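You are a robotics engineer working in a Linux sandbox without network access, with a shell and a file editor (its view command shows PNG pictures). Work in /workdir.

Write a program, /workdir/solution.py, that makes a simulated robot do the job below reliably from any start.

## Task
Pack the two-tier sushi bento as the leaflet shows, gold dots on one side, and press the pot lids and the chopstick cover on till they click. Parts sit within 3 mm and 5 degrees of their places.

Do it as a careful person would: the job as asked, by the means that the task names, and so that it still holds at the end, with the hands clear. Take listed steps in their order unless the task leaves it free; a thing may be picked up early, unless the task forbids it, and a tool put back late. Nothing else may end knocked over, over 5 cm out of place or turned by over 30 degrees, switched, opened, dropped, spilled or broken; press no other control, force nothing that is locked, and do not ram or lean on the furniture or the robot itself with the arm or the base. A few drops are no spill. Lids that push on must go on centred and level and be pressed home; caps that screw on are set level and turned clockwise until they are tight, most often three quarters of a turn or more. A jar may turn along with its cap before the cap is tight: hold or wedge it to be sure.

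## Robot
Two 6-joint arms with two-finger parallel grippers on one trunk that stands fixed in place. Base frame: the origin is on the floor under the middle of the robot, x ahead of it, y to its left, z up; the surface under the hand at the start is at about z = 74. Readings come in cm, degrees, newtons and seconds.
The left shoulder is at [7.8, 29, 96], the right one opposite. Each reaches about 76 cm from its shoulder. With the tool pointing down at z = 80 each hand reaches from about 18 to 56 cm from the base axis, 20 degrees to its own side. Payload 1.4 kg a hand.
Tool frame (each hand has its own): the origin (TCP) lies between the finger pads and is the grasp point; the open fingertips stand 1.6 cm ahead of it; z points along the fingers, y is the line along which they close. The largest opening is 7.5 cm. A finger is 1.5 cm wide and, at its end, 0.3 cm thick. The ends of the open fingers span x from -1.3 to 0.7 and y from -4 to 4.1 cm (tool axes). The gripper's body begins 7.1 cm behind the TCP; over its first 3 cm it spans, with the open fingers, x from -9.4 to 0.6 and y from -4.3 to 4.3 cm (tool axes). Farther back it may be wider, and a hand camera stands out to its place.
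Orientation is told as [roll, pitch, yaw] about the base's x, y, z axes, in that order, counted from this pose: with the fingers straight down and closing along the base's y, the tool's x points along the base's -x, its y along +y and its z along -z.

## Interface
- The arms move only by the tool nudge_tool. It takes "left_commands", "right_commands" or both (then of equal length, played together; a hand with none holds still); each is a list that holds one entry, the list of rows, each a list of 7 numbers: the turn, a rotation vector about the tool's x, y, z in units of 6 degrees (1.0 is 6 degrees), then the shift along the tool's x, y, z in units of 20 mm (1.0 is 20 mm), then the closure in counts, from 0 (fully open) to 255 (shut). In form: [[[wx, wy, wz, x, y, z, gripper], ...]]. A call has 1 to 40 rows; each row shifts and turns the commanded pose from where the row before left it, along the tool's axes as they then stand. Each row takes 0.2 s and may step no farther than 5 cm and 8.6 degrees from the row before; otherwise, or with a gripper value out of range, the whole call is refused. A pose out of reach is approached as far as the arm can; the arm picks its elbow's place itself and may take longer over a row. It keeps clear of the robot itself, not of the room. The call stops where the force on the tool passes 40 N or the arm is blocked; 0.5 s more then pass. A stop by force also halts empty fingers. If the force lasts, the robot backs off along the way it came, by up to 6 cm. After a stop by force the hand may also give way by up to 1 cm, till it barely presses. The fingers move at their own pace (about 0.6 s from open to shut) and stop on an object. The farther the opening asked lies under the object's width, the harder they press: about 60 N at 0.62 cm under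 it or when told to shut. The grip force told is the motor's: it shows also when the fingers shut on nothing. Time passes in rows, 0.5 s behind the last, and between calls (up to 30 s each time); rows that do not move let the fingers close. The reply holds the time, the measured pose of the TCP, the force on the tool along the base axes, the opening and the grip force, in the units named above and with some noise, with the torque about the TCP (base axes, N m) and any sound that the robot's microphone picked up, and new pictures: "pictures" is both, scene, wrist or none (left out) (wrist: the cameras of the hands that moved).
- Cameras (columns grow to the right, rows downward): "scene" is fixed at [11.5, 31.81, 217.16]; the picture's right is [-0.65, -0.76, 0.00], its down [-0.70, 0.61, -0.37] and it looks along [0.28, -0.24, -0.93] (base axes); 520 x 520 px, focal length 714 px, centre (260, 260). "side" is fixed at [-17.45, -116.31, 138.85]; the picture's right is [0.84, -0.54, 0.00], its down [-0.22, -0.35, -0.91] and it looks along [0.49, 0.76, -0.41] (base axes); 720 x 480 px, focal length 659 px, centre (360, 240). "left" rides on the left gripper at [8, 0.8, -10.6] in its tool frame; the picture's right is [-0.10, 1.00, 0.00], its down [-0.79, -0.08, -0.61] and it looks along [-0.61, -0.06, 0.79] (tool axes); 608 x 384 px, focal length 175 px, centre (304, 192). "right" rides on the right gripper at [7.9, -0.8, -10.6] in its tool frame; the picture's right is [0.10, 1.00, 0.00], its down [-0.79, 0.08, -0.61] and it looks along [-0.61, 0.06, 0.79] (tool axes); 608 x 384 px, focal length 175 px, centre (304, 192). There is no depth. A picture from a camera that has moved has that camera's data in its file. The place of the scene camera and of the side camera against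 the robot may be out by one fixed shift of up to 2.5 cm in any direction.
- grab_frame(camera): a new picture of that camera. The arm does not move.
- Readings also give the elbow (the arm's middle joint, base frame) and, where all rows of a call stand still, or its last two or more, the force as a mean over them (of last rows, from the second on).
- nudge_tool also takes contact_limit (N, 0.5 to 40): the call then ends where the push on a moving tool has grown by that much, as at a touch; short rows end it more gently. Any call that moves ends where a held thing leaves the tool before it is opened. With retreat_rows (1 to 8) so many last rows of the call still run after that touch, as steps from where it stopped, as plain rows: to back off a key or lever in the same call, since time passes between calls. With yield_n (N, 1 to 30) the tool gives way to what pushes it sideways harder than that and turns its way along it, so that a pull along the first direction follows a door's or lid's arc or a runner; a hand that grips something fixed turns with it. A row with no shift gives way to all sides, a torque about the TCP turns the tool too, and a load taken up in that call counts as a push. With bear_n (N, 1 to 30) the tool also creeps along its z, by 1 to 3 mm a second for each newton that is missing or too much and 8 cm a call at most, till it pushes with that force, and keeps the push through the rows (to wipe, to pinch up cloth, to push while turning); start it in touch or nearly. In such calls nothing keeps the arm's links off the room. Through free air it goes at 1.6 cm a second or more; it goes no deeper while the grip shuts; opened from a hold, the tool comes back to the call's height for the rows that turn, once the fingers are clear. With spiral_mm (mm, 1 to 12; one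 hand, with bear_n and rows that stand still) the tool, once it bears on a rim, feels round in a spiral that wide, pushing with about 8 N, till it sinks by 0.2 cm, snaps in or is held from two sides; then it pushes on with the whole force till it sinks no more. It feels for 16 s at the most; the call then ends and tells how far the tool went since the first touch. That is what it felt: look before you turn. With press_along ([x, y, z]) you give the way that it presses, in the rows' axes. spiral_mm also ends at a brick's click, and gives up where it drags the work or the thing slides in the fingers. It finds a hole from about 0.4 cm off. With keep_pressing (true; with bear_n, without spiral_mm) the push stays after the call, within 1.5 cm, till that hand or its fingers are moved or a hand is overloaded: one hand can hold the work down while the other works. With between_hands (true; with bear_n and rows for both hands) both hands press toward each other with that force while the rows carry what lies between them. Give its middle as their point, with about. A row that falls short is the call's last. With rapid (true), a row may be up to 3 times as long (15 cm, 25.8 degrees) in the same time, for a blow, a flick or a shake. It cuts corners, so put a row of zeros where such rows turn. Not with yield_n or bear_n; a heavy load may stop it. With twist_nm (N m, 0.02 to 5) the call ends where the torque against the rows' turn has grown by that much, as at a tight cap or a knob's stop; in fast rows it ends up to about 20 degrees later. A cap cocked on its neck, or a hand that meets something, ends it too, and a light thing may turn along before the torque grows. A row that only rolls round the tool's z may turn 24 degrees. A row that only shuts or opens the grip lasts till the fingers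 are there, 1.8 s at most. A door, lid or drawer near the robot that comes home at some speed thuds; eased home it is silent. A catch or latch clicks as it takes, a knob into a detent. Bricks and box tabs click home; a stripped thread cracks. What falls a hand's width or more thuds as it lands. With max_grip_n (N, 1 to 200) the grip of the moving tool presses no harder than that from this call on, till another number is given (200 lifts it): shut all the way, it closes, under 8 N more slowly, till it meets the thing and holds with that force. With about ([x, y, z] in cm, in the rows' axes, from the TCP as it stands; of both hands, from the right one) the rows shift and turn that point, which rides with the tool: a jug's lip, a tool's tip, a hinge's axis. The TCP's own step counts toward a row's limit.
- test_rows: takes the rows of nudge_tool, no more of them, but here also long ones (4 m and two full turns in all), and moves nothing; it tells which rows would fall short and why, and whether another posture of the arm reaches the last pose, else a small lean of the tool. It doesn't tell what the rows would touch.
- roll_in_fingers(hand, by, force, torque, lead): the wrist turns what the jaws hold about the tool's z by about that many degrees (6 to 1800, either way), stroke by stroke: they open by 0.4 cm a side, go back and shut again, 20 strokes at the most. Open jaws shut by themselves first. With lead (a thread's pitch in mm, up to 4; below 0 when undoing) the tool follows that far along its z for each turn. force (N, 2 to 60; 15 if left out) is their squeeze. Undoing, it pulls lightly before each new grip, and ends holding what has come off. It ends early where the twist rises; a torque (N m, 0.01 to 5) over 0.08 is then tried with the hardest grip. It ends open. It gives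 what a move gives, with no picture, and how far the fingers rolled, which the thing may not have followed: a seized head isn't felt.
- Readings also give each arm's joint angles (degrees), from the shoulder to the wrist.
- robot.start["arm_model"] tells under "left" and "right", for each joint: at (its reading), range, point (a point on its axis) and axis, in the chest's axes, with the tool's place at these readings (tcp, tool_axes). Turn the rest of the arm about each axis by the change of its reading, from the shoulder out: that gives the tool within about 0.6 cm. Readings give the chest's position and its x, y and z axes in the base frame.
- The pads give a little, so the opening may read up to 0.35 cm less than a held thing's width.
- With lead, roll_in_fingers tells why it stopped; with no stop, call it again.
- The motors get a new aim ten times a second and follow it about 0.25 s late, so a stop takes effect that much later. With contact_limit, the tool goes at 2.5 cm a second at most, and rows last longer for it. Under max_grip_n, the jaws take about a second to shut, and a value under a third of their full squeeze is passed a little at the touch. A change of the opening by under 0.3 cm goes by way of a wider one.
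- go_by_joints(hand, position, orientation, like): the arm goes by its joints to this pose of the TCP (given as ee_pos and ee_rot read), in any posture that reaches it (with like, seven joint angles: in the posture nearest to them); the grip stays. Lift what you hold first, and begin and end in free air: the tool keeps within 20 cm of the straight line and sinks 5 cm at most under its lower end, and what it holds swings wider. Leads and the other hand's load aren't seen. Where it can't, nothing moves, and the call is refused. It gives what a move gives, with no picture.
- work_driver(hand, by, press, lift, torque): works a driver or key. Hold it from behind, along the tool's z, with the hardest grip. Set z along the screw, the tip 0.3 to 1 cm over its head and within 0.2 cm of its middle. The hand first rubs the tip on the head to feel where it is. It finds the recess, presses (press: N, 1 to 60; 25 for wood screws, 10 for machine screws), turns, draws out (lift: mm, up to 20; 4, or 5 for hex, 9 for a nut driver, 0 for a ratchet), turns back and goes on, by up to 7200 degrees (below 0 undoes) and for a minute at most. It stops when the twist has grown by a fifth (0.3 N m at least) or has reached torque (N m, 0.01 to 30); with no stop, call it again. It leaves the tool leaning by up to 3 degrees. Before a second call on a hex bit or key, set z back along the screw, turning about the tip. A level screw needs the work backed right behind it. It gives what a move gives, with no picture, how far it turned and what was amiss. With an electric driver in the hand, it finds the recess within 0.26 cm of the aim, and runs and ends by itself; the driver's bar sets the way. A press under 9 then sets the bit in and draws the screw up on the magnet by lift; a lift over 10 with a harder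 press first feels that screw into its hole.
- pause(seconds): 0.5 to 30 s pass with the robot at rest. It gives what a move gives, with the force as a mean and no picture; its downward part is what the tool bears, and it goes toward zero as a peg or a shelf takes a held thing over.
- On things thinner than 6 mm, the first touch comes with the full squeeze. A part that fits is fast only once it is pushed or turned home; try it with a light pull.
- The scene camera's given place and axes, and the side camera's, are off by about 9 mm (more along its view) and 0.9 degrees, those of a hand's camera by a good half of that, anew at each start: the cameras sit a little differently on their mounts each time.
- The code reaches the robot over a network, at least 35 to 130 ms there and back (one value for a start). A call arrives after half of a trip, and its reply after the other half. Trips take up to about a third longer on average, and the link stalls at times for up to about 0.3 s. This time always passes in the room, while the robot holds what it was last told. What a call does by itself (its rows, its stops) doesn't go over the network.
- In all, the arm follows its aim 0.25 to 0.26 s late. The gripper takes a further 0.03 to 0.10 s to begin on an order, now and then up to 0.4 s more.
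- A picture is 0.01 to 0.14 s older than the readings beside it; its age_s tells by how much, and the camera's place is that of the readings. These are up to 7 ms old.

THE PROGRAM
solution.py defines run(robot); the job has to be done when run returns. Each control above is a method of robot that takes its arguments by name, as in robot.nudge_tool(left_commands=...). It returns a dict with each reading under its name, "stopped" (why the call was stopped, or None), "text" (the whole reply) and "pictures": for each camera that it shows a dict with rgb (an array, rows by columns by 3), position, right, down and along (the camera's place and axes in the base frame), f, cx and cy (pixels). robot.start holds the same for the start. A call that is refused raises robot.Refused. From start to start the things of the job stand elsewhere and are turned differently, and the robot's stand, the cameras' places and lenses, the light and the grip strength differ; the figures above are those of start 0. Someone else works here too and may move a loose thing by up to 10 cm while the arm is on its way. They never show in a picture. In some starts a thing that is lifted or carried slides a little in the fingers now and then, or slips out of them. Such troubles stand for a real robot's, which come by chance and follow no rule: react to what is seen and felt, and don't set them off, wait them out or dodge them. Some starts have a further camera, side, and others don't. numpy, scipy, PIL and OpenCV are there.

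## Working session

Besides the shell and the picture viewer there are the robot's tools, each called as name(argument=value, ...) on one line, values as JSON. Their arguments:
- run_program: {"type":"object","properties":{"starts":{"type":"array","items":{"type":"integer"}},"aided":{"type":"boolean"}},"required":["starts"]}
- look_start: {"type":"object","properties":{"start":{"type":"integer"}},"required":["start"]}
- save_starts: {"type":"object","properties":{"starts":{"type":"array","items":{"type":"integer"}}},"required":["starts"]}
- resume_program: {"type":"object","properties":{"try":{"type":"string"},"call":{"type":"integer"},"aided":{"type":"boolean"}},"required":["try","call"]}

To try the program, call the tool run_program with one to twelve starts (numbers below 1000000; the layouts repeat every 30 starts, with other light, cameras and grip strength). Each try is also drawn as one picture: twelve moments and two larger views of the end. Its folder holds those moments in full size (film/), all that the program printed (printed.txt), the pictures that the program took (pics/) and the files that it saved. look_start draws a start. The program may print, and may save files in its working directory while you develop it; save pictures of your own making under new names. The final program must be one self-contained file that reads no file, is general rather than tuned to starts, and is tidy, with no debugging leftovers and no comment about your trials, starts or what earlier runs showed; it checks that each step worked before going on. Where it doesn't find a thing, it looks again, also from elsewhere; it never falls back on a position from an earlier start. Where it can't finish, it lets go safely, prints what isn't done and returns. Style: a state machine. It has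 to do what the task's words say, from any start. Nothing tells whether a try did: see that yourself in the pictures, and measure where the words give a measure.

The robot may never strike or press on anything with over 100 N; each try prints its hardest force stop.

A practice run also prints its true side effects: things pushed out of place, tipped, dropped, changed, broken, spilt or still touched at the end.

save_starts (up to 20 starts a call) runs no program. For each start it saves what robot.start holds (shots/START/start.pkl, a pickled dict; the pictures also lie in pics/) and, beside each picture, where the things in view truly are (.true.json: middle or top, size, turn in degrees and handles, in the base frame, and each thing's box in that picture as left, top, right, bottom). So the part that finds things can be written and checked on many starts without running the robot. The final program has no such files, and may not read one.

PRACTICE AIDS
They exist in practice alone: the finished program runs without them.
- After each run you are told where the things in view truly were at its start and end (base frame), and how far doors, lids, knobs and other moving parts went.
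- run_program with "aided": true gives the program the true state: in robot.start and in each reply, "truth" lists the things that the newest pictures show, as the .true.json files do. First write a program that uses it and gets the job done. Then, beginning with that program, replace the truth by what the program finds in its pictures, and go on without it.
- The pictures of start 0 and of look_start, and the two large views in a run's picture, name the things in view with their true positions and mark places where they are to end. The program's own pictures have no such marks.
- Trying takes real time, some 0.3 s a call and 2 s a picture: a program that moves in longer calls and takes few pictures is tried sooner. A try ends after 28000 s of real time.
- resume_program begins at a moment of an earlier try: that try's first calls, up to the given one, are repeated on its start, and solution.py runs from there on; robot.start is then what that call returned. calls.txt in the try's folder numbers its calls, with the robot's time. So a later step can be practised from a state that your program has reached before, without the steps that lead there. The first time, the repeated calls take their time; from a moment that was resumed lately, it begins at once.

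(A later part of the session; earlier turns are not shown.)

```bash
cd /workdir && cat m/g_space.py
```

```text
# -------------------------------------------------------------------------------- the work space

SHELF_BOX = box((-20, 16), (-45, 45), (TABLE, 88))
SHELF = Body([SHELF_BOX])
WHOLE_TABLE = np.array([16.0, -95.0]), np.array([90.0, 50.0])
SWEEP = [(26, -65), (44, -66), (60, -55), (28, -35), (48, -25), (28, -5), (46, 0), (64, 5), (28, 20), (48, 22)]


class Workspace:
    """The table with its parts, the arms and the cameras: looks, finds things and finds ways."""

    def __init__(self, robot):
        self.robot, self.model = robot, Model()
        self.arms = self.right, self.left = Arm(robot, self.model, 'right'), Arm(robot, self.model, 'left')
        picture = robot.start['pictures']['scene']
        self.overhead = Node(self.model, None, camera_pose(picture), spread(1.8, 2.0, 1.0, 1.0))
        self.overhead_gain = colour_gain([picture])
        self.scene, self.recent, self.mistakes, self.spots = None, [], [], []

    # Room to move

    def gaps(self, body, pose, reach, ignore=(), hollows=True):
        """The gaps, up to reach, between a body at this pose and the things about it, with or
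        without their hollows, and its height over the table."""
        corners = place(pose, body.corners)
        low, high = corners.min(0) - reach, corners.max(0) + reach
        gaps = [SHELF.gap(body, pose, reach)]
        for part in self.model.parts:
            at, margin = part.world(), 1.5 if part.kind is LEAFLET else 0.0
            near = (np.maximum(low - at[:3, 3], at[:3, 3] - high) < part.kind.radius + part.kind.height).all()
            if near and part not in ignore and not isinstance(part.parent, Tool):
                other = part.kind.body if hollows else part.kind.hull
                gaps.append(other.gap(body, inverse(at) @ pose, reach + margin) - margin)
        return np.array(gaps), low[2] + reach - TABLE

    def room(self, arm, pose, reach):
        """How much room, up to reach, the hand and what it holds have with the tool at this pose.
        The height over the table counts half, as unknown things may lie there."""
        bodies = [(hand_body(round(max(arm.width, arm.opening), 1)), pose)]
        if arm.held:
            bodies.append((arm.held.kind.hull, pose @ arm.held.pose))
        gaps = [self.gaps(body, at, reach, hollows=False) for body, at in bodies]
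        return min(min(between.min(), (above - 0.6) / 2) for between, above in gaps)

    def hover(self, arm, pose, least=3.0):
        """The lowest pose above this one that has room all round."""
        for height in np.arange(least, 14, 0.5):
            if self.room(arm, shift(z=height) @ pose, 1.4) >= 1.3:
                break
        return shift(z=height) @ pose

    def lift(self, arm):
        """Takes the hand straight up till it has room."""
        if self.room(arm, arm.pose(), 1.2) < 1.1:
            arm.slide(self.hover(arm, arm.pose(), 0.5), 0.7)

    def route(self, arm, end):
        """Joint angles by way of which the arm gets through free air to these. The farther it is
        from the start and from the end, the more room it keeps."""
        start = arm.tool.angles
        ends = [arm.tool.pose_at(q) for q in (start, end)]
        rooms = [self.room(arm, pose, 3.0) - 0.3 for pose in ends]

        def free(q, growth):
            pose = arm.tool.pose_at(q)
            needs = [room + growth * (miss(pose, near)[0] + miss(pose, near)[2] / 8) for room, near in zip(rooms, ends)]
            return self.room(arm, pose, 2.6) >= min(2.5, *needs)

        for growth, pull, rise in product((0.3, 0.0), (0, 15, 30), (0, 2, 4, 7, 10, 14, 18)):
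            height = min(pose[2, 3] for pose in ends) + rise
            above = [within_range(arm.tool.angles_for(shift(z=max(height - pose[2, 3], 0)) @ pose)) for pose in ends]
            middle = within_range((above[0] + above[1]) / 2 + pull * np.array([0, -1, 1.2, -0.2, 0, 0]))
            way = [start, above[0], middle, above[1], end]
            between = (q for a, b in zip(way, way[1:]) for q in np.linspace(a, b, 2 + int(np.abs(b - a).max() / 2))[1:])
            if all(free(q, growth) for q in between):
                log('  route', growth, pull, rise)  #D
                return way[1:]
        raise Trouble(f'no free way for the {arm.side} arm')

    def travel(self, arm, pose):
        for other in self.arms:
            if other is not arm:
                self.park(other)
        self.lift(arm)
        arm.swing(self.route(arm, within_range(arm.tool.angles_for(pose))))

    def park(self, arm, angles=None):
        angles = REST[arm.side] if angles is None else angles
        if np.abs(arm.tool.angles - angles).max() > 5:
            self.lift(arm)
            arm.swing(self.route(arm, angles))

    # Looking

    def look(self, arm, *wanted):
        return self.observe(arm, arm.picture(), [part for part in wanted if part])

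    def observe(self, arm, picture, wanted):
        """Corrects the model by the parts near a hand's camera, the wanted ones first. Tells for
        each of those what track tells."""
        view, model = arm.view(picture), self.model
        for part in {*wanted, *(each.base() for each in wanted)} - {arm.held}:
            model.loosen(part, spread(0.03, 0, 0, 0.2))
        results = [(track_held if part is arm.held else track)(model, view, arm.camera, part) for part in wanted]
        for part in model.parts:
            middle = place(inverse(arm.camera.world()), part.world()[None, :3, 3])[0]
            near = middle[2] > 0 and norm(middle) < 18 + 1.5 * part.kind.radius
            if near and part.kind.outlines and part not in wanted and part is not arm.held:
                notice(model, view, arm.camera, part)
        view.pose = arm.camera.world()
        self.recent = self.recent[-5:] + [view]
        snap(self, view, arm.camera, wanted, results)  #D
        return results

    def viewpoint(self, arm, point, distance, spin=0.0, side=0.0, heading=None):
        """A pose from which the hand's camera sees a point from about this far; with a heading, from straight above."""
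        bearing, best = (arm.bearing(point), 0) if heading is None else (heading, -15)
        choices = [(farther, tilt) for farther in (0, 3, 6, 10, 15, 22, 30) for tilt in (0, 12, 24, 36, 48, -8, -15, -30)]
        for farther, tilt in sorted(choices, key=lambda choice: choice[0] + ((choice[1] - best) / 15) ** 2):
            sight = (distance + farther) * np.array([0.26, 0, -0.97]) + [-8, 0, 10.6]
            pose = upright(*point, bearing) @ turn('y', -tilt) @ turn('x', side) @ turn('z', spin) @ DOWN @ shift(*sight)
            hidden = SHELF_BOX.hides((pose @ arm.camera.pose)[:3, 3], point[None], 2.0)[0] and point[0] > 18
            if np.isfinite(strain(arm.tool.angles_for(pose))) and not hidden and self.room(arm, pose, 3.0) >= 2.4:
                return pose
        return None

    def nearest_arm(self, point):
        return min(self.arms, key=lambda arm: norm(point[:2] - arm.foot))

    def look_from_above(self):
        for arm in self.arms:
            self.park(arm, ASIDE)
        picture = self.robot.grab_frame(camera='scene')['pictures']['scene']
        self.scene = View(picture, self.overhead_gain, self.overhead.world())

    def calibrate(self, arm, part, kinds):
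        """Learns an arm's errors, and its camera's mount and colours, from views of a large part;
        they also tell which of these kinds it is."""
        shots = []
        for distance, spin, side in ((27, 0, 0), (25, 30, 8), (22, 70, 0), (20, 15, -10), (23, -30, 8), (21, -70, 0),
                                     (19, -15, -8), (25, 0, 15)):
            pose = self.viewpoint(arm, part.world()[:3, 3] + 2 * UP, distance, spin, side)
            if pose is not None:
                self.travel(arm, pose)
                shots.append((arm.picture(), arm.reply))
        if len(shots) < 4:
            raise Trouble(f'the {arm.side} camera cannot get near the {part}')
        self.learn(arm, part, kinds, shots)

    def learn(self, arm, part, kinds, shots):
        self.model.loosen(part, spread(3, 0, 0, 5))
        pictures = [picture for picture, _ in shots]
        arm.gain = colour_gain(pictures)
        if not fit_fingers(self.model, pictures, arm.gain, arm.camera, arm.width):
            raise Trouble(f'the {arm.side} camera does not see its fingers')
        results = {kind: [] for kind in kinds}
        for picture, reply in shots:
            arm.take(reply)
            for part.kind in kinds:
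                results[part.kind].append(measure(self.model, arm.view(picture), arm.camera, part))
        scores = {kind: np.mean([fit.share / (1 + surprise / 25) for fit, surprise in results[kind]]) for kind in kinds}
        part.kind = max(kinds, key=scores.get)
        log('scores', arm.side, [(kind.name, round(score, 2)) for kind, score in scores.items()])  #D
        if scores[part.kind] < 0.4:
            raise Trouble(f'the {arm.side} camera does not make out the {part}')
        steps = np.array([fit.step for fit, _ in results[part.kind]]) / spread(1, 1, 3, 3)
        for k in np.argsort(norm(steps - np.median(steps, 0))):
            arm.take(shots[k][1])
            view = arm.view(pictures[k])
            track(self.model, view, arm.camera, part)
            view.pose = arm.camera.world()
            self.recent = self.recent[-7:] + [view]
            snap(self, view, arm.camera, [part], [])  #D
        arm.take(shots[-1][1])
        log('errors', arm.side, arm.tool.errors)  #D

    # Finding things

    def candidates(self, kind, views, count=1):
        """The best places for a part of this kind in what the known parts leave free of the views."""
        self.scene.pose = self.overhead.world()
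        yaws = np.arange(-125, -54, 2.5) if kind is LEAFLET else np.arange(0, 180, 3) if kind.radius > 6 else None
        low, high = WHOLE_TABLE[0] + 0.7 * kind.radius, WHOLE_TABLE[1] - (0, 1.5 * kind.radius)
        return search([view.without(self.model.parts) for view in views], kind, rest_height(kind), low, high, yaws, count)

    def add(self, kind, hit):
        log('found', kind.name, np.array(hit))  #D
        return Part(self.model, kind, upright(hit.x, hit.y, rest_height(kind), hit.yaw),
                    rest_spread(kind) + spread(2.5 if kind.large else 0.5, 0, 0, 0))

    def register(self, part):
        """Corrects the overhead camera and a large part by each other."""
        track(self.model, self.scene, self.overhead, part)

    def lose(self, part):
        self.model.parts.remove(part)

    def find(self, kind, count, views):
        """Adds up to so many parts of a kind to the model."""
        return [self.add(kind, hit) for hit in self.candidates(kind, views, count) if hit.score > 0.15]

    def confirm(self, part):
        """Makes sure of a part by a close look, or else takes it out of the model."""
        try:
            found = self.identify(part)
        except Trouble:
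            found = False
        if not found:
            self.mistakes.append(part.kind)
            self.lose(part)
        return found

    def refresh(self, kinds):
        """Brings the model up to date from above; kinds lists the parts that should lie about."""
        self.look_from_above()
        for part in [part for part in self.model.parts if part.parent is None and part.kind.outlines]:
            x, y, z = part.world()[:3, 3]
            if part.kind.large:
                self.register(part)
            elif part.kind is not CHOPSTICK and search([self.scene], part.kind, z, (x - 1, y - 1), (x + 1, y + 1))[0].score < 0.1:
                self.lose(part)
        self.complete(kinds)

    def complete(self, kinds):
        """Adds the parts of these kinds that the model lacks and that show from above, unless that view has misled twice."""
        for kind in sorted(dict.fromkeys(kinds), key=lambda kind: kind is CHOPSTICK):
            lacking = kinds.count(kind) - sum(part.kind is kind for part in self.model.parts)
            if lacking > 0 and self.mistakes.count(kind) < 2:
                self.find(kind, lacking, [self.scene])

    def sweep(self):
        """Gives views of the whole table: one from above, then some through the hands' cameras."""
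        self.look_from_above()
        yield self.scene
        for point in np.c_[SWEEP, np.full(len(SWEEP), TABLE)]:
            arm = self.nearest_arm(point)
            pose = self.viewpoint(arm, point, 26)
            if pose is not None:
                self.travel(arm, pose)
                self.look(arm)
                yield self.recent[-1]

    def seek(self, kind):
        """Searches the table for one more part of a kind, and makes sure of it by a close look."""
        hits, wrong = [hit for view in self.sweep() for hit in self.candidates(kind, [view], 2)], []
        for hit in sorted(hits, reverse=True):
            if hit.score > 0.15 and len(wrong) < 6 and all(math.dist(hit[1:3], spot) > 2 for spot in wrong):
                part = self.add(kind, hit)
                if self.confirm(part):
                    return part
                wrong.append(hit[1:3])
        return None

    def oversee(self, part, host):
        """Looks into a tier from over its middle, so that its whole rim shows, and tells whether a part is seen in it."""
        point = (host.world() @ shift(z=host.kind.height))[:3, 3]
        arm = self.nearest_arm(point)
        self.lift(arm)
        arm.opening = WIDEST
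        pose = self.viewpoint(arm, point, 17, heading=wrap(yaw_of(host.world()) + 90, 180))
        if pose is None:
            return self.identify(part, host)
        self.travel(arm, pose)
        return self.look(arm, host, part)[1] or self.identify(part, host)

    def identify(self, part, host=None):
        """Takes a close look at a part, from both sides if that is needed to tell which way round it lies."""
        for side, spin in ((0, 0), (1, 0), (-1, 0), (1, 40), (-1, -40), (1, -40), (-1, 40)):
            point = place(part.world(), np.array([[0, side * part.kind.radius, part.kind.height / 2]]))[0]
            arm = self.nearest_arm(point)
            self.lift(arm)
            if not arm.held:
                arm.opening = WIDEST
            pose = self.viewpoint(arm, point, 15 + part.kind.height, spin)
            if pose is None:
                continue
            self.travel(arm, pose)
            seen = self.look(arm, host, part)[-1]
            if seen is False:
                return False
            if seen and (part.facing > 0.9 or not (part.kind.mark or part.kind is CHOPSTICK)):
                return True
        return False

    def free_spots(self, part, seat):
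        """Poses on bare table in which a part can be set down on its way to a seat, if possible
        with bare table behind them for a low hand, and away from the spots that have given trouble."""
        self.look_from_above()
        xs, ys = (np.arange(a, b, 0.5, np.float32) for a, b in zip(*WHOLE_TABLE))
        bare = ground_map([self.scene], ('table', 'sheen'), [TABLE], xs, ys)[0]
        bare = (cv2.medianBlur(bare, 3) > 0.5).astype(np.uint8)
        inside, plans = np.zeros_like(bare), []
        for other in self.model.parts:
            plans.append(((place(other.world(), other.kind.body.corners)[:, :2] - WHOLE_TABLE[0]) * 2).astype(np.int32))
            cv2.fillConvexPoly(bare, cv2.convexHull(plans[-1]), int(other is part))
        cv2.fillConvexPoly(inside, cv2.convexHull(np.vstack(plans)), 1)
        room, clear = (cv2.distanceTransform(area, cv2.DIST_L2, 5) / 2 for area in (bare * inside, bare))
        grid = np.stack(np.meshgrid(xs, ys), -1)
        feet = [self.nearest_arm(pose[:3, 3]).foot for pose in (part.world(), seat)]
        cost = np.maximum(*(np.abs(norm(grid - foot) - 42) for foot in feet)) + 4 * np.maximum(part.kind.radius + 3 - room, 0)
        back = (feet[0] - grid) / norm(feet[0] - grid)[..., None]
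        for behind in (12, 16):
            cost += 3 * np.maximum(4 - sample(clear, (grid + behind * back - WHOLE_TABLE[0]) * 2), 0)
        for spot in self.spots:
            cost[norm(grid - spot) < 4] += 30
        cost[room < part.kind.radius + 0.8] = np.inf
        spots = []
        for _ in range(4):
            spot = grid.reshape(-1, 2)[cost.argmin()]
            if np.isfinite(cost.min()):
                spots += [upright(*spot, TABLE, yaw) for yaw in np.arange(0, part.kind.period or 1, 30)]
            cost[norm(grid - spot) < 5] = np.inf
        return spots

    # Holding

    def take_hold(self, arm, part, grasp):
        """Fixes a part to a hand whose fingers have shut on it and so have centred it."""
        part.spin(yaw_of(inverse(part.world()) @ nearest_turn(part.kind.period, part.world(), arm.pose() @ inverse(grasp.pose))))
        self.model.hand_over(part, arm.tool)
        part.pose = pose_of(step_of(part.pose @ grasp.pose) * [1, 0, 1, 0, 1, 0]) @ inverse(grasp.pose)
        self.model.loosen(part, spread(0.06, 0.06, 1.5, 1.5))
        arm.held = part

    def let_go(self, arm, host):
        """Opens the fingers as far as there is room, and takes them straight up."""
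        part = arm.held
        arm.ease()
        if host:
            self.model.hand_over(part, host)
            self.model.loosen(part, spread(0.15, 0.1, 1.5, 2))
            arm.held = None
        else:
            self.drop(arm, rest_height(part.kind), rest_spread(part.kind))
        for opening in np.minimum(arm.width + np.array([2.0, 1.6, 1.2, 0.8]), WIDEST):
            if self.gaps(hand_body(round(opening, 1)), arm.pose(), 0.5, (part,))[0].min() > 0.35:
                break
        arm.open(opening)
        arm.rise(2.0)
        self.lift(arm)

    def drop(self, arm, floor, sigma):
        """Takes a part that has left the fingers to lie somewhere under them, at about this height."""
        part, arm.held = arm.held, None
        pose = part.world()
        part.put(None, upright(*pose[:2, 3], floor, yaw_of(pose)), sigma)

    # Planning

    def poke(self, arm, point):
        """The steepest pose in easy reach that has the fingertips at this point."""
        pitches = np.array([8, 15, 22, 30, 38, 46])
        tools = upright(*point, arm.bearing(point)) @ turn('y', -pitches) @ DOWN @ shift(z=-FINGERTIP)
        return tools[np.argmin(strain(arm.tool.angles_for(shift(z=2) @ tools)) + (pitches / 20) ** 2)]

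    def effort(self, arm, part, pose, grasp, spare, limit=np.inf):
        """The least cost, and the tool's pose for it, of holding a part so at this pose, in any
        turn that leaves the part as it is. spare is how much wider than the part the fingers open."""
        tools = pose @ part.kind.turns @ grasp.pose
        costs = (strain(arm.tool.angles_for(tools)) + strain(arm.tool.angles_for(shift(z=3.0) @ tools))) / 2
        ignore = () if np.allclose(pose, part.world()) and not grasp.rough else (part,)
        best = limit, None
        for k in np.argsort(costs):
            if costs[k] >= best[0]:
                break
            tool = shift(z=spare / 2 * abs(tools[k, 2, 1])) @ tools[k]
            gaps, above = self.gaps(hand_body(round(min(grasp.width + spare, WIDEST), 1)), tool, 0.6, ignore)
            cost = costs[k] + 4 * np.square(1 - gaps / 0.6).sum()
            if gaps.min() > 0.08 and above > (-0.2 if grasp.rough else 0.08) and cost < best[0]:
                best = cost, tools[k]
        return best if best[1] is not None else (np.inf, None)

    def best_grasp(self, arm, part, start, end, final, limit=np.inf):
        """The cost and the grasp with which an arm best takes a part from one pose, or from where it lies, to
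        another. For the final move the hand should be steep, as its camera then sees best where the part goes."""
        best = limit, None
        for grasp in part.kind.grasps:
            cost = grasp.cost
            if final:
                cost += np.inf if grasp.rough else (max(lean_of(grasp.pose @ DOWN) - 15, 0) / 10) ** 2
            for at, held, spare in ((grasp.basis(part) if start is None else start, grasp.reaching(), 1.6), (end, grasp, 0.8)):
                if cost < best[0]:
                    cost += self.effort(arm, part, at, held, spare, best[0] - cost)[0]
            if cost < best[0]:
                best = cost, grasp
        return best if best[1] else (np.inf, None)

    def drag_pose(self, arm, part):
        """The tool's pose with its shut fingers on a far part."""
        for drag in part.kind.drags:
            point = drag.basis(part)[:3, 3]
            tool = self.effort(arm, part, upright(*point, arm.bearing(point)), drag, 0)[1]
            if tool is not None:
                return tool
        raise Trouble(f'the {part} is out of reach')
```

```bash
cd /workdir && cat m/h_task.py
```

```text
# -------------------------------------------------------------------------------------- the job

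# A step puts a part of some kind on its seat in the frame of the host, through close fits that begin at
# some height over the seat and have so much play along its x and y. A part with a push is pressed on till it clicks.
Step = namedtuple('Step', 'kind host seat gates push', defaults=((), 0.0))
Gate = namedtuple('Gate', 'height play')
# A move takes a part to a seat; with no host, that is a free spot from where another move can take it on.
Move = namedtuple('Move', 'cost arm grasp host seat')

UPPER_FLOOR = FOOT + FLOOR
SLOT, RIM, RING = [Gate(3.8, (0.3, 0)), Gate(2.85, (0, 0.09))], [Gate(FOOT, (0.1, 0.1))], [Gate(0.5, (0.15, 0.15))]
STEPS = [
    *(Step(DIVIDER, BLACK_TIER, upright(x, 0, FLOOR, 90), SLOT) for x in (SLOT_X, -SLOT_X)),
    *(Step(MAKI[filling], BLACK_TIER, shift(x, y, FLOOR))
      for filling, x in (('carrot', -CELL_X), ('avocado', 0), ('cabbage', CELL_X)) for y in (ROW_Y, -ROW_Y)),
    Step(RED_TIER, BLACK_TIER, shift(z=TIER_HEIGHT - FOOT), RIM),
    Step(DIVIDER, RED_TIER, upright(SLOT_X, 0, UPPER_FLOOR, 90), SLOT),
    Step(CHILLI_POT, RED_TIER, shift(CELL_X, ROW_Y, UPPER_FLOOR), RING),
    Step(PEANUT_POT, RED_TIER, shift(CELL_X, -ROW_Y, UPPER_FLOOR), RING),
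    *(Step(POT_LID, pot, shift(z=1.6), [Gate(0.6, (0.12, 0.12))], 25) for pot in (CHILLI_POT, PEANUT_POT)),
    Step(ROLL, RED_TIER, shift(-6.3, 0, UPPER_FLOOR)),
    Step(BALL, RED_TIER, shift(-0.6, 0, UPPER_FLOOR)),
    Step(LID, RED_TIER, shift(z=TIER_HEIGHT), RIM),
    *(Step(CHOPSTICK, LID, shift(0, y, CRADLE_BED), [Gate(0.9, (0, 0.2))]) for y in (CRADLE_Y, -CRADLE_Y)),
    Step(COVER, LID, shift(z=PLATE_TOP), [Gate(1.5, (0.15, 0.15))], 34),
]
KINDS = [step.kind for step in STEPS]
NUDGES = np.array([(1, 0), (-1, 0), (0, 1), (0, -1), (1, 1), (-1, -1), (1, -1), (-1, 1), (2, 0), (-2, 0), (0, 2), (0, -2)])
PATIENCE = 8


class State(Enum):
    SURVEY = auto()
    CHOOSE = auto()
    SEARCH = auto()
    LOCATE = auto()
    PLAN = auto()
    DRAW_NEARER = auto()
    APPROACH = auto()
    GRASP = auto()
    CARRY = auto()
    SET_DOWN = auto()
    LAY_ASIDE = auto()
    RELEASE = auto()
    PRESS = auto()
    CHECK = auto()
    INSPECT = auto()
    RECOVER = auto()
    PUT_BACK = auto()
    FINISH = auto()
    DONE = auto()


class Job:
    """The state machine. Each state is a method that returns the next state."""

    def __init__(self, robot):
        self.robot, self.space = robot, Workspace(robot)
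        self.model = self.space.model
        self.placed, self.uncovered = [None] * len(STEPS), []
        self.troubles, self.redone = [[] for _ in STEPS], [0] * len(STEPS)
        self.index, self.part, self.move, self.origin, self.clicks = 0, None, None, None, 0

    def run(self, state):
        while state is not State.DONE:
            state = checkpoint(self, state)  #D
            try:
                state = getattr(self, state.name.lower())()
            except (Trouble, self.robot.Refused, np.linalg.LinAlgError) as trouble:
                log('TROUBLE', trouble)  #D
                state = self.after(state, trouble)
        if not all(self.placed):
            print('Not done:', ', '.join(step.kind.name for step, part in zip(STEPS, self.placed) if not part))
            print('Because', self.troubles[self.index][-1])

    def after(self, state, trouble):
        """The state that follows some trouble."""
        self.troubles[self.index].append(str(trouble))
        if not self.given_up():
            return State.SURVEY if state is State.SURVEY else State.RECOVER
        if state is State.FINISH:
            return State.DONE
        return State.PUT_BACK if state is not State.PUT_BACK and self.move and self.move.arm.held else State.FINISH

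    def given_up(self):
        return len(self.troubles[self.index]) > PATIENCE or self.redone[self.index] > 4

    @property
    def step(self):
        return STEPS[self.index]

    def parts(self, kind):
        return [part for part in self.model.parts if part.kind is kind]

    def seat(self, step):
        return self.parts(step.host)[0].world() @ step.seat

    def goal(self, offset=(0, 0)):
        """Where the present move is to leave the part."""
        return nearest_turn(self.part.kind.period, self.seat(self.step) @ shift(*offset), self.part.world())

    def grip(self):
        """Where the tool has to be to grasp the part."""
        grasp = self.move.grasp.reaching()
        return nearest_turn(self.part.kind.period, grasp.basis(self.part), self.move.arm.pose() @ inverse(grasp.pose)) @ grasp.pose

    def holding(self):
        """Whether the fingers stand as wide as the part."""
        return max(self.move.grasp.width - 0.6, 0.1) < self.move.arm.width < self.move.grasp.width + 0.6

    def sits(self, index, within):
        """Measures by sight whether the part of a step sits in its place."""
        step, part = STEPS[index], self.placed[index]
        host = self.parts(step.host)[0]
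        if not (self.space.oversee if host.kind.mark and not part.kind.large else self.space.identify)(part, host):
            return False
        seat = nearest_turn(part.kind.period, self.seat(step), part.world())
        log('CHECK', part, step_of(inverse(seat) @ part.world()) * [1, 1, 1, 57, 57, 57])  #D
        above, lean = (0.3, 1.5) if part.kind.large else (0.8, 12) if part.kind is DIVIDER else (0.35, 6)
        if abs(miss(part.world(), seat)[1]) > above or lean_of(part.world()) > lean:
            return False
        self.model.lay_flat(part, host, step.seat)
        aside, _, turned = miss(part.world(), nearest_turn(part.kind.period, self.seat(step), part.world()))
        log('  flat', step_of(inverse(self.seat(step)) @ part.world())[:2], '%.2f %.1f' % (aside, turned))  #D
        compare(self.space, [part, host])  #D
        return aside < (0.6 if part.kind is DIVIDER else 0.45 if step.gates else within) and turned < 18 * within

    def undo(self, index):
        """Marks a step as still to be done."""
        self.index, self.placed[index] = index, None
        self.redone[index] += 1
        if self.given_up():
            raise Trouble(f'the {self.step.kind.name} does not stay in its place')

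    # States

    def survey(self):
        """Finds everything from above, and learns the errors of arms and cameras."""
        space = self.space
        space.look_from_above()
        self.model.parts.clear()
        space.find(LEAFLET, 1, [space.scene])
        dark = space.add(BLACK_TIER, min(space.candidates(LID, [space.scene], 2), key=lambda hit: abs(hit.y)))
        space.calibrate(space.right, dark, (BLACK_TIER, LID))
        space.register(dark)
        for kind in (LID if dark.kind is BLACK_TIER else BLACK_TIER, RED_TIER, COVER):
            for part in space.find(kind, 1, [space.scene] + space.recent):
                space.register(part)
        space.complete(KINDS)
        snap(space, space.scene, space.overhead, [], [])  #D
        space.calibrate(space.left, dark, (dark.kind,))
        if not any(map(space.identify, self.parts(BLACK_TIER))):
            raise Trouble('the black tier is not to be found')
        return State.CHOOSE

    def choose(self):
        """Takes up the first step that is not done, with the part for it that lies nearest to its seat."""
        if all(self.placed):
            return State.FINISH
        self.index = self.placed.index(None)
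        if self.step.kind.large and self.uncovered:
            return State.INSPECT
        loose = [part for part in self.parts(self.step.kind) if part not in self.placed]
        if not loose:
            return State.SEARCH
        self.part = min(loose, key=lambda part: miss(part.world(), self.seat(self.step))[0])
        return State.LOCATE

    def search(self):
        """Looks all over the table for a part that is not where it was."""
        self.part = self.space.seek(self.step.kind)
        if not self.part:
            raise Trouble(f'the {self.step.kind.name} is not to be found')
        return State.PLAN

    def locate(self):
        if not self.space.confirm(self.part):
            raise Trouble(f'the {self.part} is not where it was')
        return State.PLAN

    def plan(self):
        """Chooses the arm and the grasp, and a spot to set the part down on the way if one move will not do."""
        space, part, seat = self.space, self.part, self.seat(self.step)
        moves, detour = [], 20 if part.kind is DIVIDER else 8 if part.kind.large else 2.5
        for arm in space.arms:
            cost, grasp = space.best_grasp(arm, part, None, seat, True)
            moves.append(Move(cost, arm, grasp, self.parts(self.step.host)[0], self.step.seat))
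        self.move = min(moves, key=lambda move: move.cost)
        if self.move.cost > detour + 1.5:
            for spot in space.free_spots(part, seat):
                onward = detour + min(space.best_grasp(arm, part, spot, seat, True, self.move.cost)[0] for arm in space.arms)
                for arm in space.arms:
                    cost, grasp = space.best_grasp(arm, part, None, spot, False, self.move.cost - onward)
                    if cost + onward < self.move.cost:
                        self.move = Move(cost + onward, arm, grasp, None, spot)
        if self.move.grasp is None:
            return State.DRAW_NEARER
        log('move', part, self.move.arm.side, '%.1f' % self.move.cost, self.move.host, step_of(self.move.grasp.pose @ DOWN) * [1, 1, 1, 57, 57, 57])  #D
        return State.APPROACH

    def draw_nearer(self):
        """Drags a part that no grasp reaches a little toward the arm, with the shut fingers on its top."""
        space, part = self.space, self.part
        arm, before = space.nearest_arm(part.world()[:3, 3]), part.world()
        tool = space.drag_pose(arm, part)
        log('drag', arm.tool.angles_for(tool), step_of(inverse(part.world()) @ tool @ shift(z=FINGERTIP))[:3])  #D
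        space.lift(arm)
        arm.shut(20)
        space.travel(arm, shift(z=3.5) @ tool)
        for height in (1.5, -1.0):
            space.look(arm, part)
            tool = space.drag_pose(arm, part)
            arm.settle(shift(z=miss(arm.pose(), tool)[1]) @ tool, 0.2, 0.5)
            arm.descend(tool, height, 0.4)
        way = np.subtract(arm.foot, tool[:2, 3]) / math.dist(arm.foot, tool[:2, 3])
        for stride in (0, 0.6, 0.6, 0.6):
            arm.slide(shift(*way * stride, arm.held_off()[1] - 0.6) @ arm.pose(), 0.3)
            log('  dragged', arm.pose()[:3, 3], arm.held_off(), arm.reply[arm.side + '_force'])  #D
            compare(space, [part])  #D
        arm.ease()
        arm.rise(2.5)
        part.put(None, shift(*way * 1.5) @ part.world(), rest_spread(part.kind) + spread(0.3, 0, 0, 5))
        if not space.confirm(part) or miss(part.world(), before)[0] < 0.6:
            raise Trouble(f'the {part} does not come nearer')
        return State.PLAN

    def approach(self):
        """Brings the open fingers about the part; where one of them is lower, it comes down well clear of the part."""
        space, part, (_, arm, grasp, _, _) = self.space, self.part, self.move
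        planned = space.effort(arm, part, grasp.basis(part), grasp.reaching(), 1.6)[1]
        if planned is None:
            raise Trouble(f'the {part} is out of reach')
        closing = planned[:3, 1]
        clear = shift(*-1.3 * closing[:2] * closing[2])
        arm.opening = min(grasp.width + 1.6, WIDEST)
        space.travel(arm, space.hover(arm, clear @ planned))
        for height in (min(part.kind.height, 2.5) + 0.3, 0):
            if not space.look(arm, part)[0] or miss(self.grip(), planned)[0] > 2:
                raise Trouble(f'the {part} is not where it was')
            arm.settle(shift(z=miss(arm.pose(), self.grip())[1]) @ clear @ self.grip(), 0.15, 1.0)
            arm.descend(clear @ self.grip(), height)
            if miss(arm.pose(), self.grip())[1] > height + 0.5 + abs(closing[2]):
                raise Trouble(f'the fingers met something on their way to the {part}')
        return State.GRASP

    def grasp(self):
        """Shuts the fingers, lifts the part a little and makes sure that it has come along."""
        space, part, (_, arm, grasp, _, _) = self.space, self.part, self.move
        space.look(arm, part)
        if not arm.settle(self.grip(), 0.08, 0.15):
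            arm.slide(self.grip())
        arm.shut(part.kind.squeeze)
        log('width', arm.width, grasp.width, arm.reply[arm.side + '_gripper_force'], step_of(inverse(self.grip()) @ arm.pose()) * [1, 1, 1, 57, 57, 57])  #D
        if not self.holding():
            raise Trouble(f'the fingers missed the {part}')
        space.take_hold(arm, part, grasp)
        self.origin = arm.pose()
        arm.rise(2.0)
        seen = space.look(arm, part)[0]
        if (seen is False and grasp.width < 1) or not self.holding():
            raise Trouble(f'the {part} has not come along')
        log('in hand', step_of(part.pose @ grasp.pose) * [1, 1, 1, 57, 57, 57])  #D
        return State.CARRY if self.move.host else State.LAY_ASIDE

    def lower_at(self, tool):
        """Sets the held part down on the table with the tool at this pose; tells whether its way was free."""
        space, arm = self.space, self.move.arm
        space.travel(arm, space.hover(arm, tool, 2))
        arm.settle(shift(z=miss(arm.pose(), tool)[1]) @ tool, 0.2, 0.5)
        arm.descend(tool, -1.5, 0.5)
        if not self.holding():
            raise Trouble(f'the {self.part} is not in the hand')
        return miss(arm.pose(), tool)[1] < 1.0

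    def lay_aside(self):
        """Sets the part down on the free spot."""
        space, part, (_, arm, grasp, _, spot) = self.space, self.part, self.move
        tool = space.effort(arm, part, spot, grasp, 0.8)[1]
        if tool is None or not self.lower_at(tool):
            space.spots.append(spot[:2, 3])
            raise Trouble(f'the {part} meets something on its way down')
        space.let_go(arm, None)
        return State.LOCATE

    def carry(self):
        """Takes the part over its seat; a large one stays high, so that it does not hide its host."""
        space, part, (_, arm, grasp, host, seat) = self.space, self.part, self.move
        tool = space.effort(arm, part, host.world() @ seat, grasp._replace(pose=inverse(part.pose)), 0.8)[1]
        if tool is None:
            tool = space.effort(arm, part, host.world() @ seat, grasp, 0.8)[1]
        if tool is None:
            raise Trouble(f'the {part} cannot be set down as it is held')
        space.travel(arm, space.hover(arm, tool, 7 if part.kind.large else 2))
        return State.SET_DOWN

    def watch(self):
        """Looks at the held part and its host, and tells how far the part is from its goal."""
        seen = self.space.look(self.move.arm, self.part, self.move.host)
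        if not self.holding():
            raise Trouble(f'the {self.part} is not in the hand')
        if seen[1] is False:
            raise Trouble(f'the {self.move.host} is not where it was')
        return miss(self.part.world(), self.goal())

    def align(self, offset, height, within):
        """Brings the held part to this height over its seat, by sight; tells whether it got there."""
        arm, part = self.move.arm, self.part
        for _ in range(5):
            self.watch()
            tool = self.goal(offset) @ inverse(part.pose)
            aside, above, turned = miss(part.world(), self.goal(offset))
            log('  align %.2f: %.2f %.2f %.1f' % (height, aside, above, turned))  #D
            error, low = aside + turned * DEG * part.kind.radius / 3, above < height + 0.3
            if error < within and low:
                break
            if error > 0.3 and not low:
                arm.settle(shift(z=above) @ tool, 0.15, 0.5)
            if not arm.descend(tool, height if above < height + 4 else height + 2):
                return False
            if above < height + 4 and not arm.settle(shift(z=height) @ tool, within * 0.6, 0.15):
                return False
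            if error < 2 * within and low:
                break
        return True

    def enter(self, gate, offset):
        """Lowers the held part through a close fit; where it meets an edge it is lifted and tried a little
        aside. Gives the offset at which it went in. A large part hides its host, so it is left on the edge,
        where both can be seen before it is taken up again."""
        arm, part, last = self.move.arm, self.part, gate is self.step.gates[-1]
        nudges = [nudge * gate.play for nudge in NUDGES if (nudge * gate.play != 0).sum() == (nudge != 0).sum()]
        nudges = [0, 0] + (nudges[:8] if self.redone[self.index] or not part.kind.large else [])
        for tries, nudge in enumerate(nudges, 1):
            if self.align(offset + nudge, gate.height + (0.5 if part.kind.radius > 6 else 0.35), 0.1):
                tool = self.goal(offset + nudge) @ inverse(part.pose)
                arm.descend(tool, gate.height - (0.2 if last else 0.55), 0.3)
                if last:
                    arm.descend(tool, -1.0)
            if last and self.step.push and arm.clicks == self.clicks:
                arm.push(place(part.pose, part.kind.height * UP[None])[0], 10, gate.height + 0.3)
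            height = self.watch()[1]
            log('  seated?', offset + nudge, step_of(inverse(self.goal()) @ part.world()) * [1, 1, 1, 57, 57, 57], arm.clicks - self.clicks)  #D
            deep = gate.height - 0.25 if self.step.push or not last else min(gate.height / 2 + 0.03, 0.6)
            if height < deep or (self.step.push and arm.clicks > self.clicks):
                return offset + nudge
            if part.kind.large and tries == len(nudges) and height < gate.height + 0.5:
                return offset + nudge
            arm.rise(max(gate.height - height, 0) + 1.0)
        raise Trouble(f'the {part} does not go in')

    def set_down(self):
        """Lowers the part onto its seat. One that has no close fit there is then slid to its exact place."""
        (_, arm, _, host, seat), part = self.move, self.part
        self.clicks, offset = arm.clicks, np.zeros(2)
        if self.step.gates:
            for gate in self.step.gates:
                offset = self.enter(gate, offset)
            return State.RELEASE
        if self.align(offset, 0.35, 0.1):
            arm.descend(self.goal() @ inverse(part.pose), -1.0, 0.4)
        height = self.watch()[1]
        log('  seated?', step_of(inverse(self.goal()) @ part.world()) * [1, 1, 1, 57, 57, 57])  #D
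        if height > 0.45:
            raise Trouble(f'the {part} meets something on its way down')
        self.model.lay_flat(part, host, seat)
        for _ in range(3):
            aside, _, turned = miss(part.world(), self.goal())
            log('  shove %.2f %.1f' % (aside, turned))  #D
            if aside < 0.1 and turned < 2:
                break
            arm.settle(shift(z=0.05) @ self.goal() @ inverse(part.pose), 0.06, 0.1)
            self.watch()
        return State.RELEASE

    def release(self):
        arm = self.move.arm
        self.space.let_go(arm, self.move.host)
        return State.PRESS if self.step.push and arm.clicks == self.clicks else State.CHECK

    def press(self):
        """Presses the part home with the shut fingers."""
        space, part, arm = self.space, self.part, self.move.arm
        seen = space.identify(part, self.move.host)
        log('before press', step_of(inverse(self.goal()) @ part.world()) * [1, 1, 1, 57, 57, 57])  #D
        if not seen or miss(part.world(), self.goal())[0] > 0.35:
            return State.CHECK
        for x in (0, 7, -7) if part.kind.large else (0,):
            top = np.array([[x, 0, part.kind.height]])
            tool = space.poke(arm, place(part.world(), top)[0])
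            arm.shut(20)
            space.travel(arm, space.hover(arm, tool, 2))
            space.look(arm, self.move.host, part)
            tool = space.poke(arm, place(part.world(), top)[0])
            arm.descend(tool, 0.5)
            arm.settle(shift(z=0.5) @ tool, 0.1, 0.2)
            arm.descend(tool, -1.0, 0.4)
            arm.push(FINGERTIP * UP, self.step.push, 1.5)
            log('pressed', miss(arm.pose(), tool), arm.clicks - self.clicks)  #D
            arm.rise(2.0)
            if arm.clicks > self.clicks:
                break
        return State.CHECK

    def check(self):
        """Accepts the step if its part has clicked, or sits well."""
        self.placed[self.index] = self.part
        if self.step.push:
            self.sits(self.index, 0.27)  #D
            if self.move.arm.clicks == self.clicks:
                self.undo(self.index)
        elif self.sits(self.index, 0.2 if self.redone[self.index] < 2 else 0.27):
            self.uncovered += [] if self.step.gates else [self.index]
        else:
            self.undo(self.index)
        return State.CHOOSE

    def inspect(self):
        """Makes sure that the parts have stayed in their places, before they are covered."""
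        while self.uncovered:
            index = self.uncovered[-1]
            well = self.sits(index, 0.27)
            self.uncovered.pop()
            if not well:
                self.undo(index)
                break
        return State.CHOOSE

    def recover(self):
        """Gets the hands clear, and finds out what has moved."""
        space, arm = self.space, self.move and self.move.arm
        if arm and arm.held and not self.holding():
            seat = self.seat(self.step)
            inside = self.parts(BLACK_TIER)[0].kind.hull.distance(
                place(inverse(self.parts(BLACK_TIER)[0].world()), arm.held.world()[None, :3, 3]) * [1, 1, 0], 1) < 0.5
            space.drop(arm, seat[2, 3] if inside else rest_height(self.part.kind), spread(1.5, 0.5, 8, 15))
            arm.open(self.move.grasp.width + 0.8)
            if space.confirm(self.part):
                return State.PLAN
        elif arm and not arm.held and not arm.opening:
            arm.open(arm.width + 1.0)
        again = len(self.troubles[self.index]) % 3 == 0 and self.part.kind is not DIVIDER
        if arm and arm.held and (self.part.kind.large or again or not self.move.host):
            return State.PUT_BACK
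        space.refresh(KINDS)
        if arm and arm.held:
            if not space.identify(self.move.host):
                raise Trouble(f'the {self.move.host} is not to be found')
            return State.CARRY
        return State.CHOOSE

    def put_back(self):
        """Lays the held part down where it was taken from."""
        self.lower_at(self.origin)
        self.space.let_go(self.move.arm, None)
        return State.FINISH if self.given_up() else State.LOCATE

    def finish(self):
        """Takes the hands clear; what one still holds is first lowered till it rests."""
        for arm in self.space.arms:
            if arm.held:
                arm.descend(arm.pose(), TABLE - arm.held.world()[2, 3] - 0.5)
                self.space.let_go(arm, None)
            self.space.park(arm)
        return State.DONE


def run(robot):
    Job(robot).run(State.SURVEY)
```

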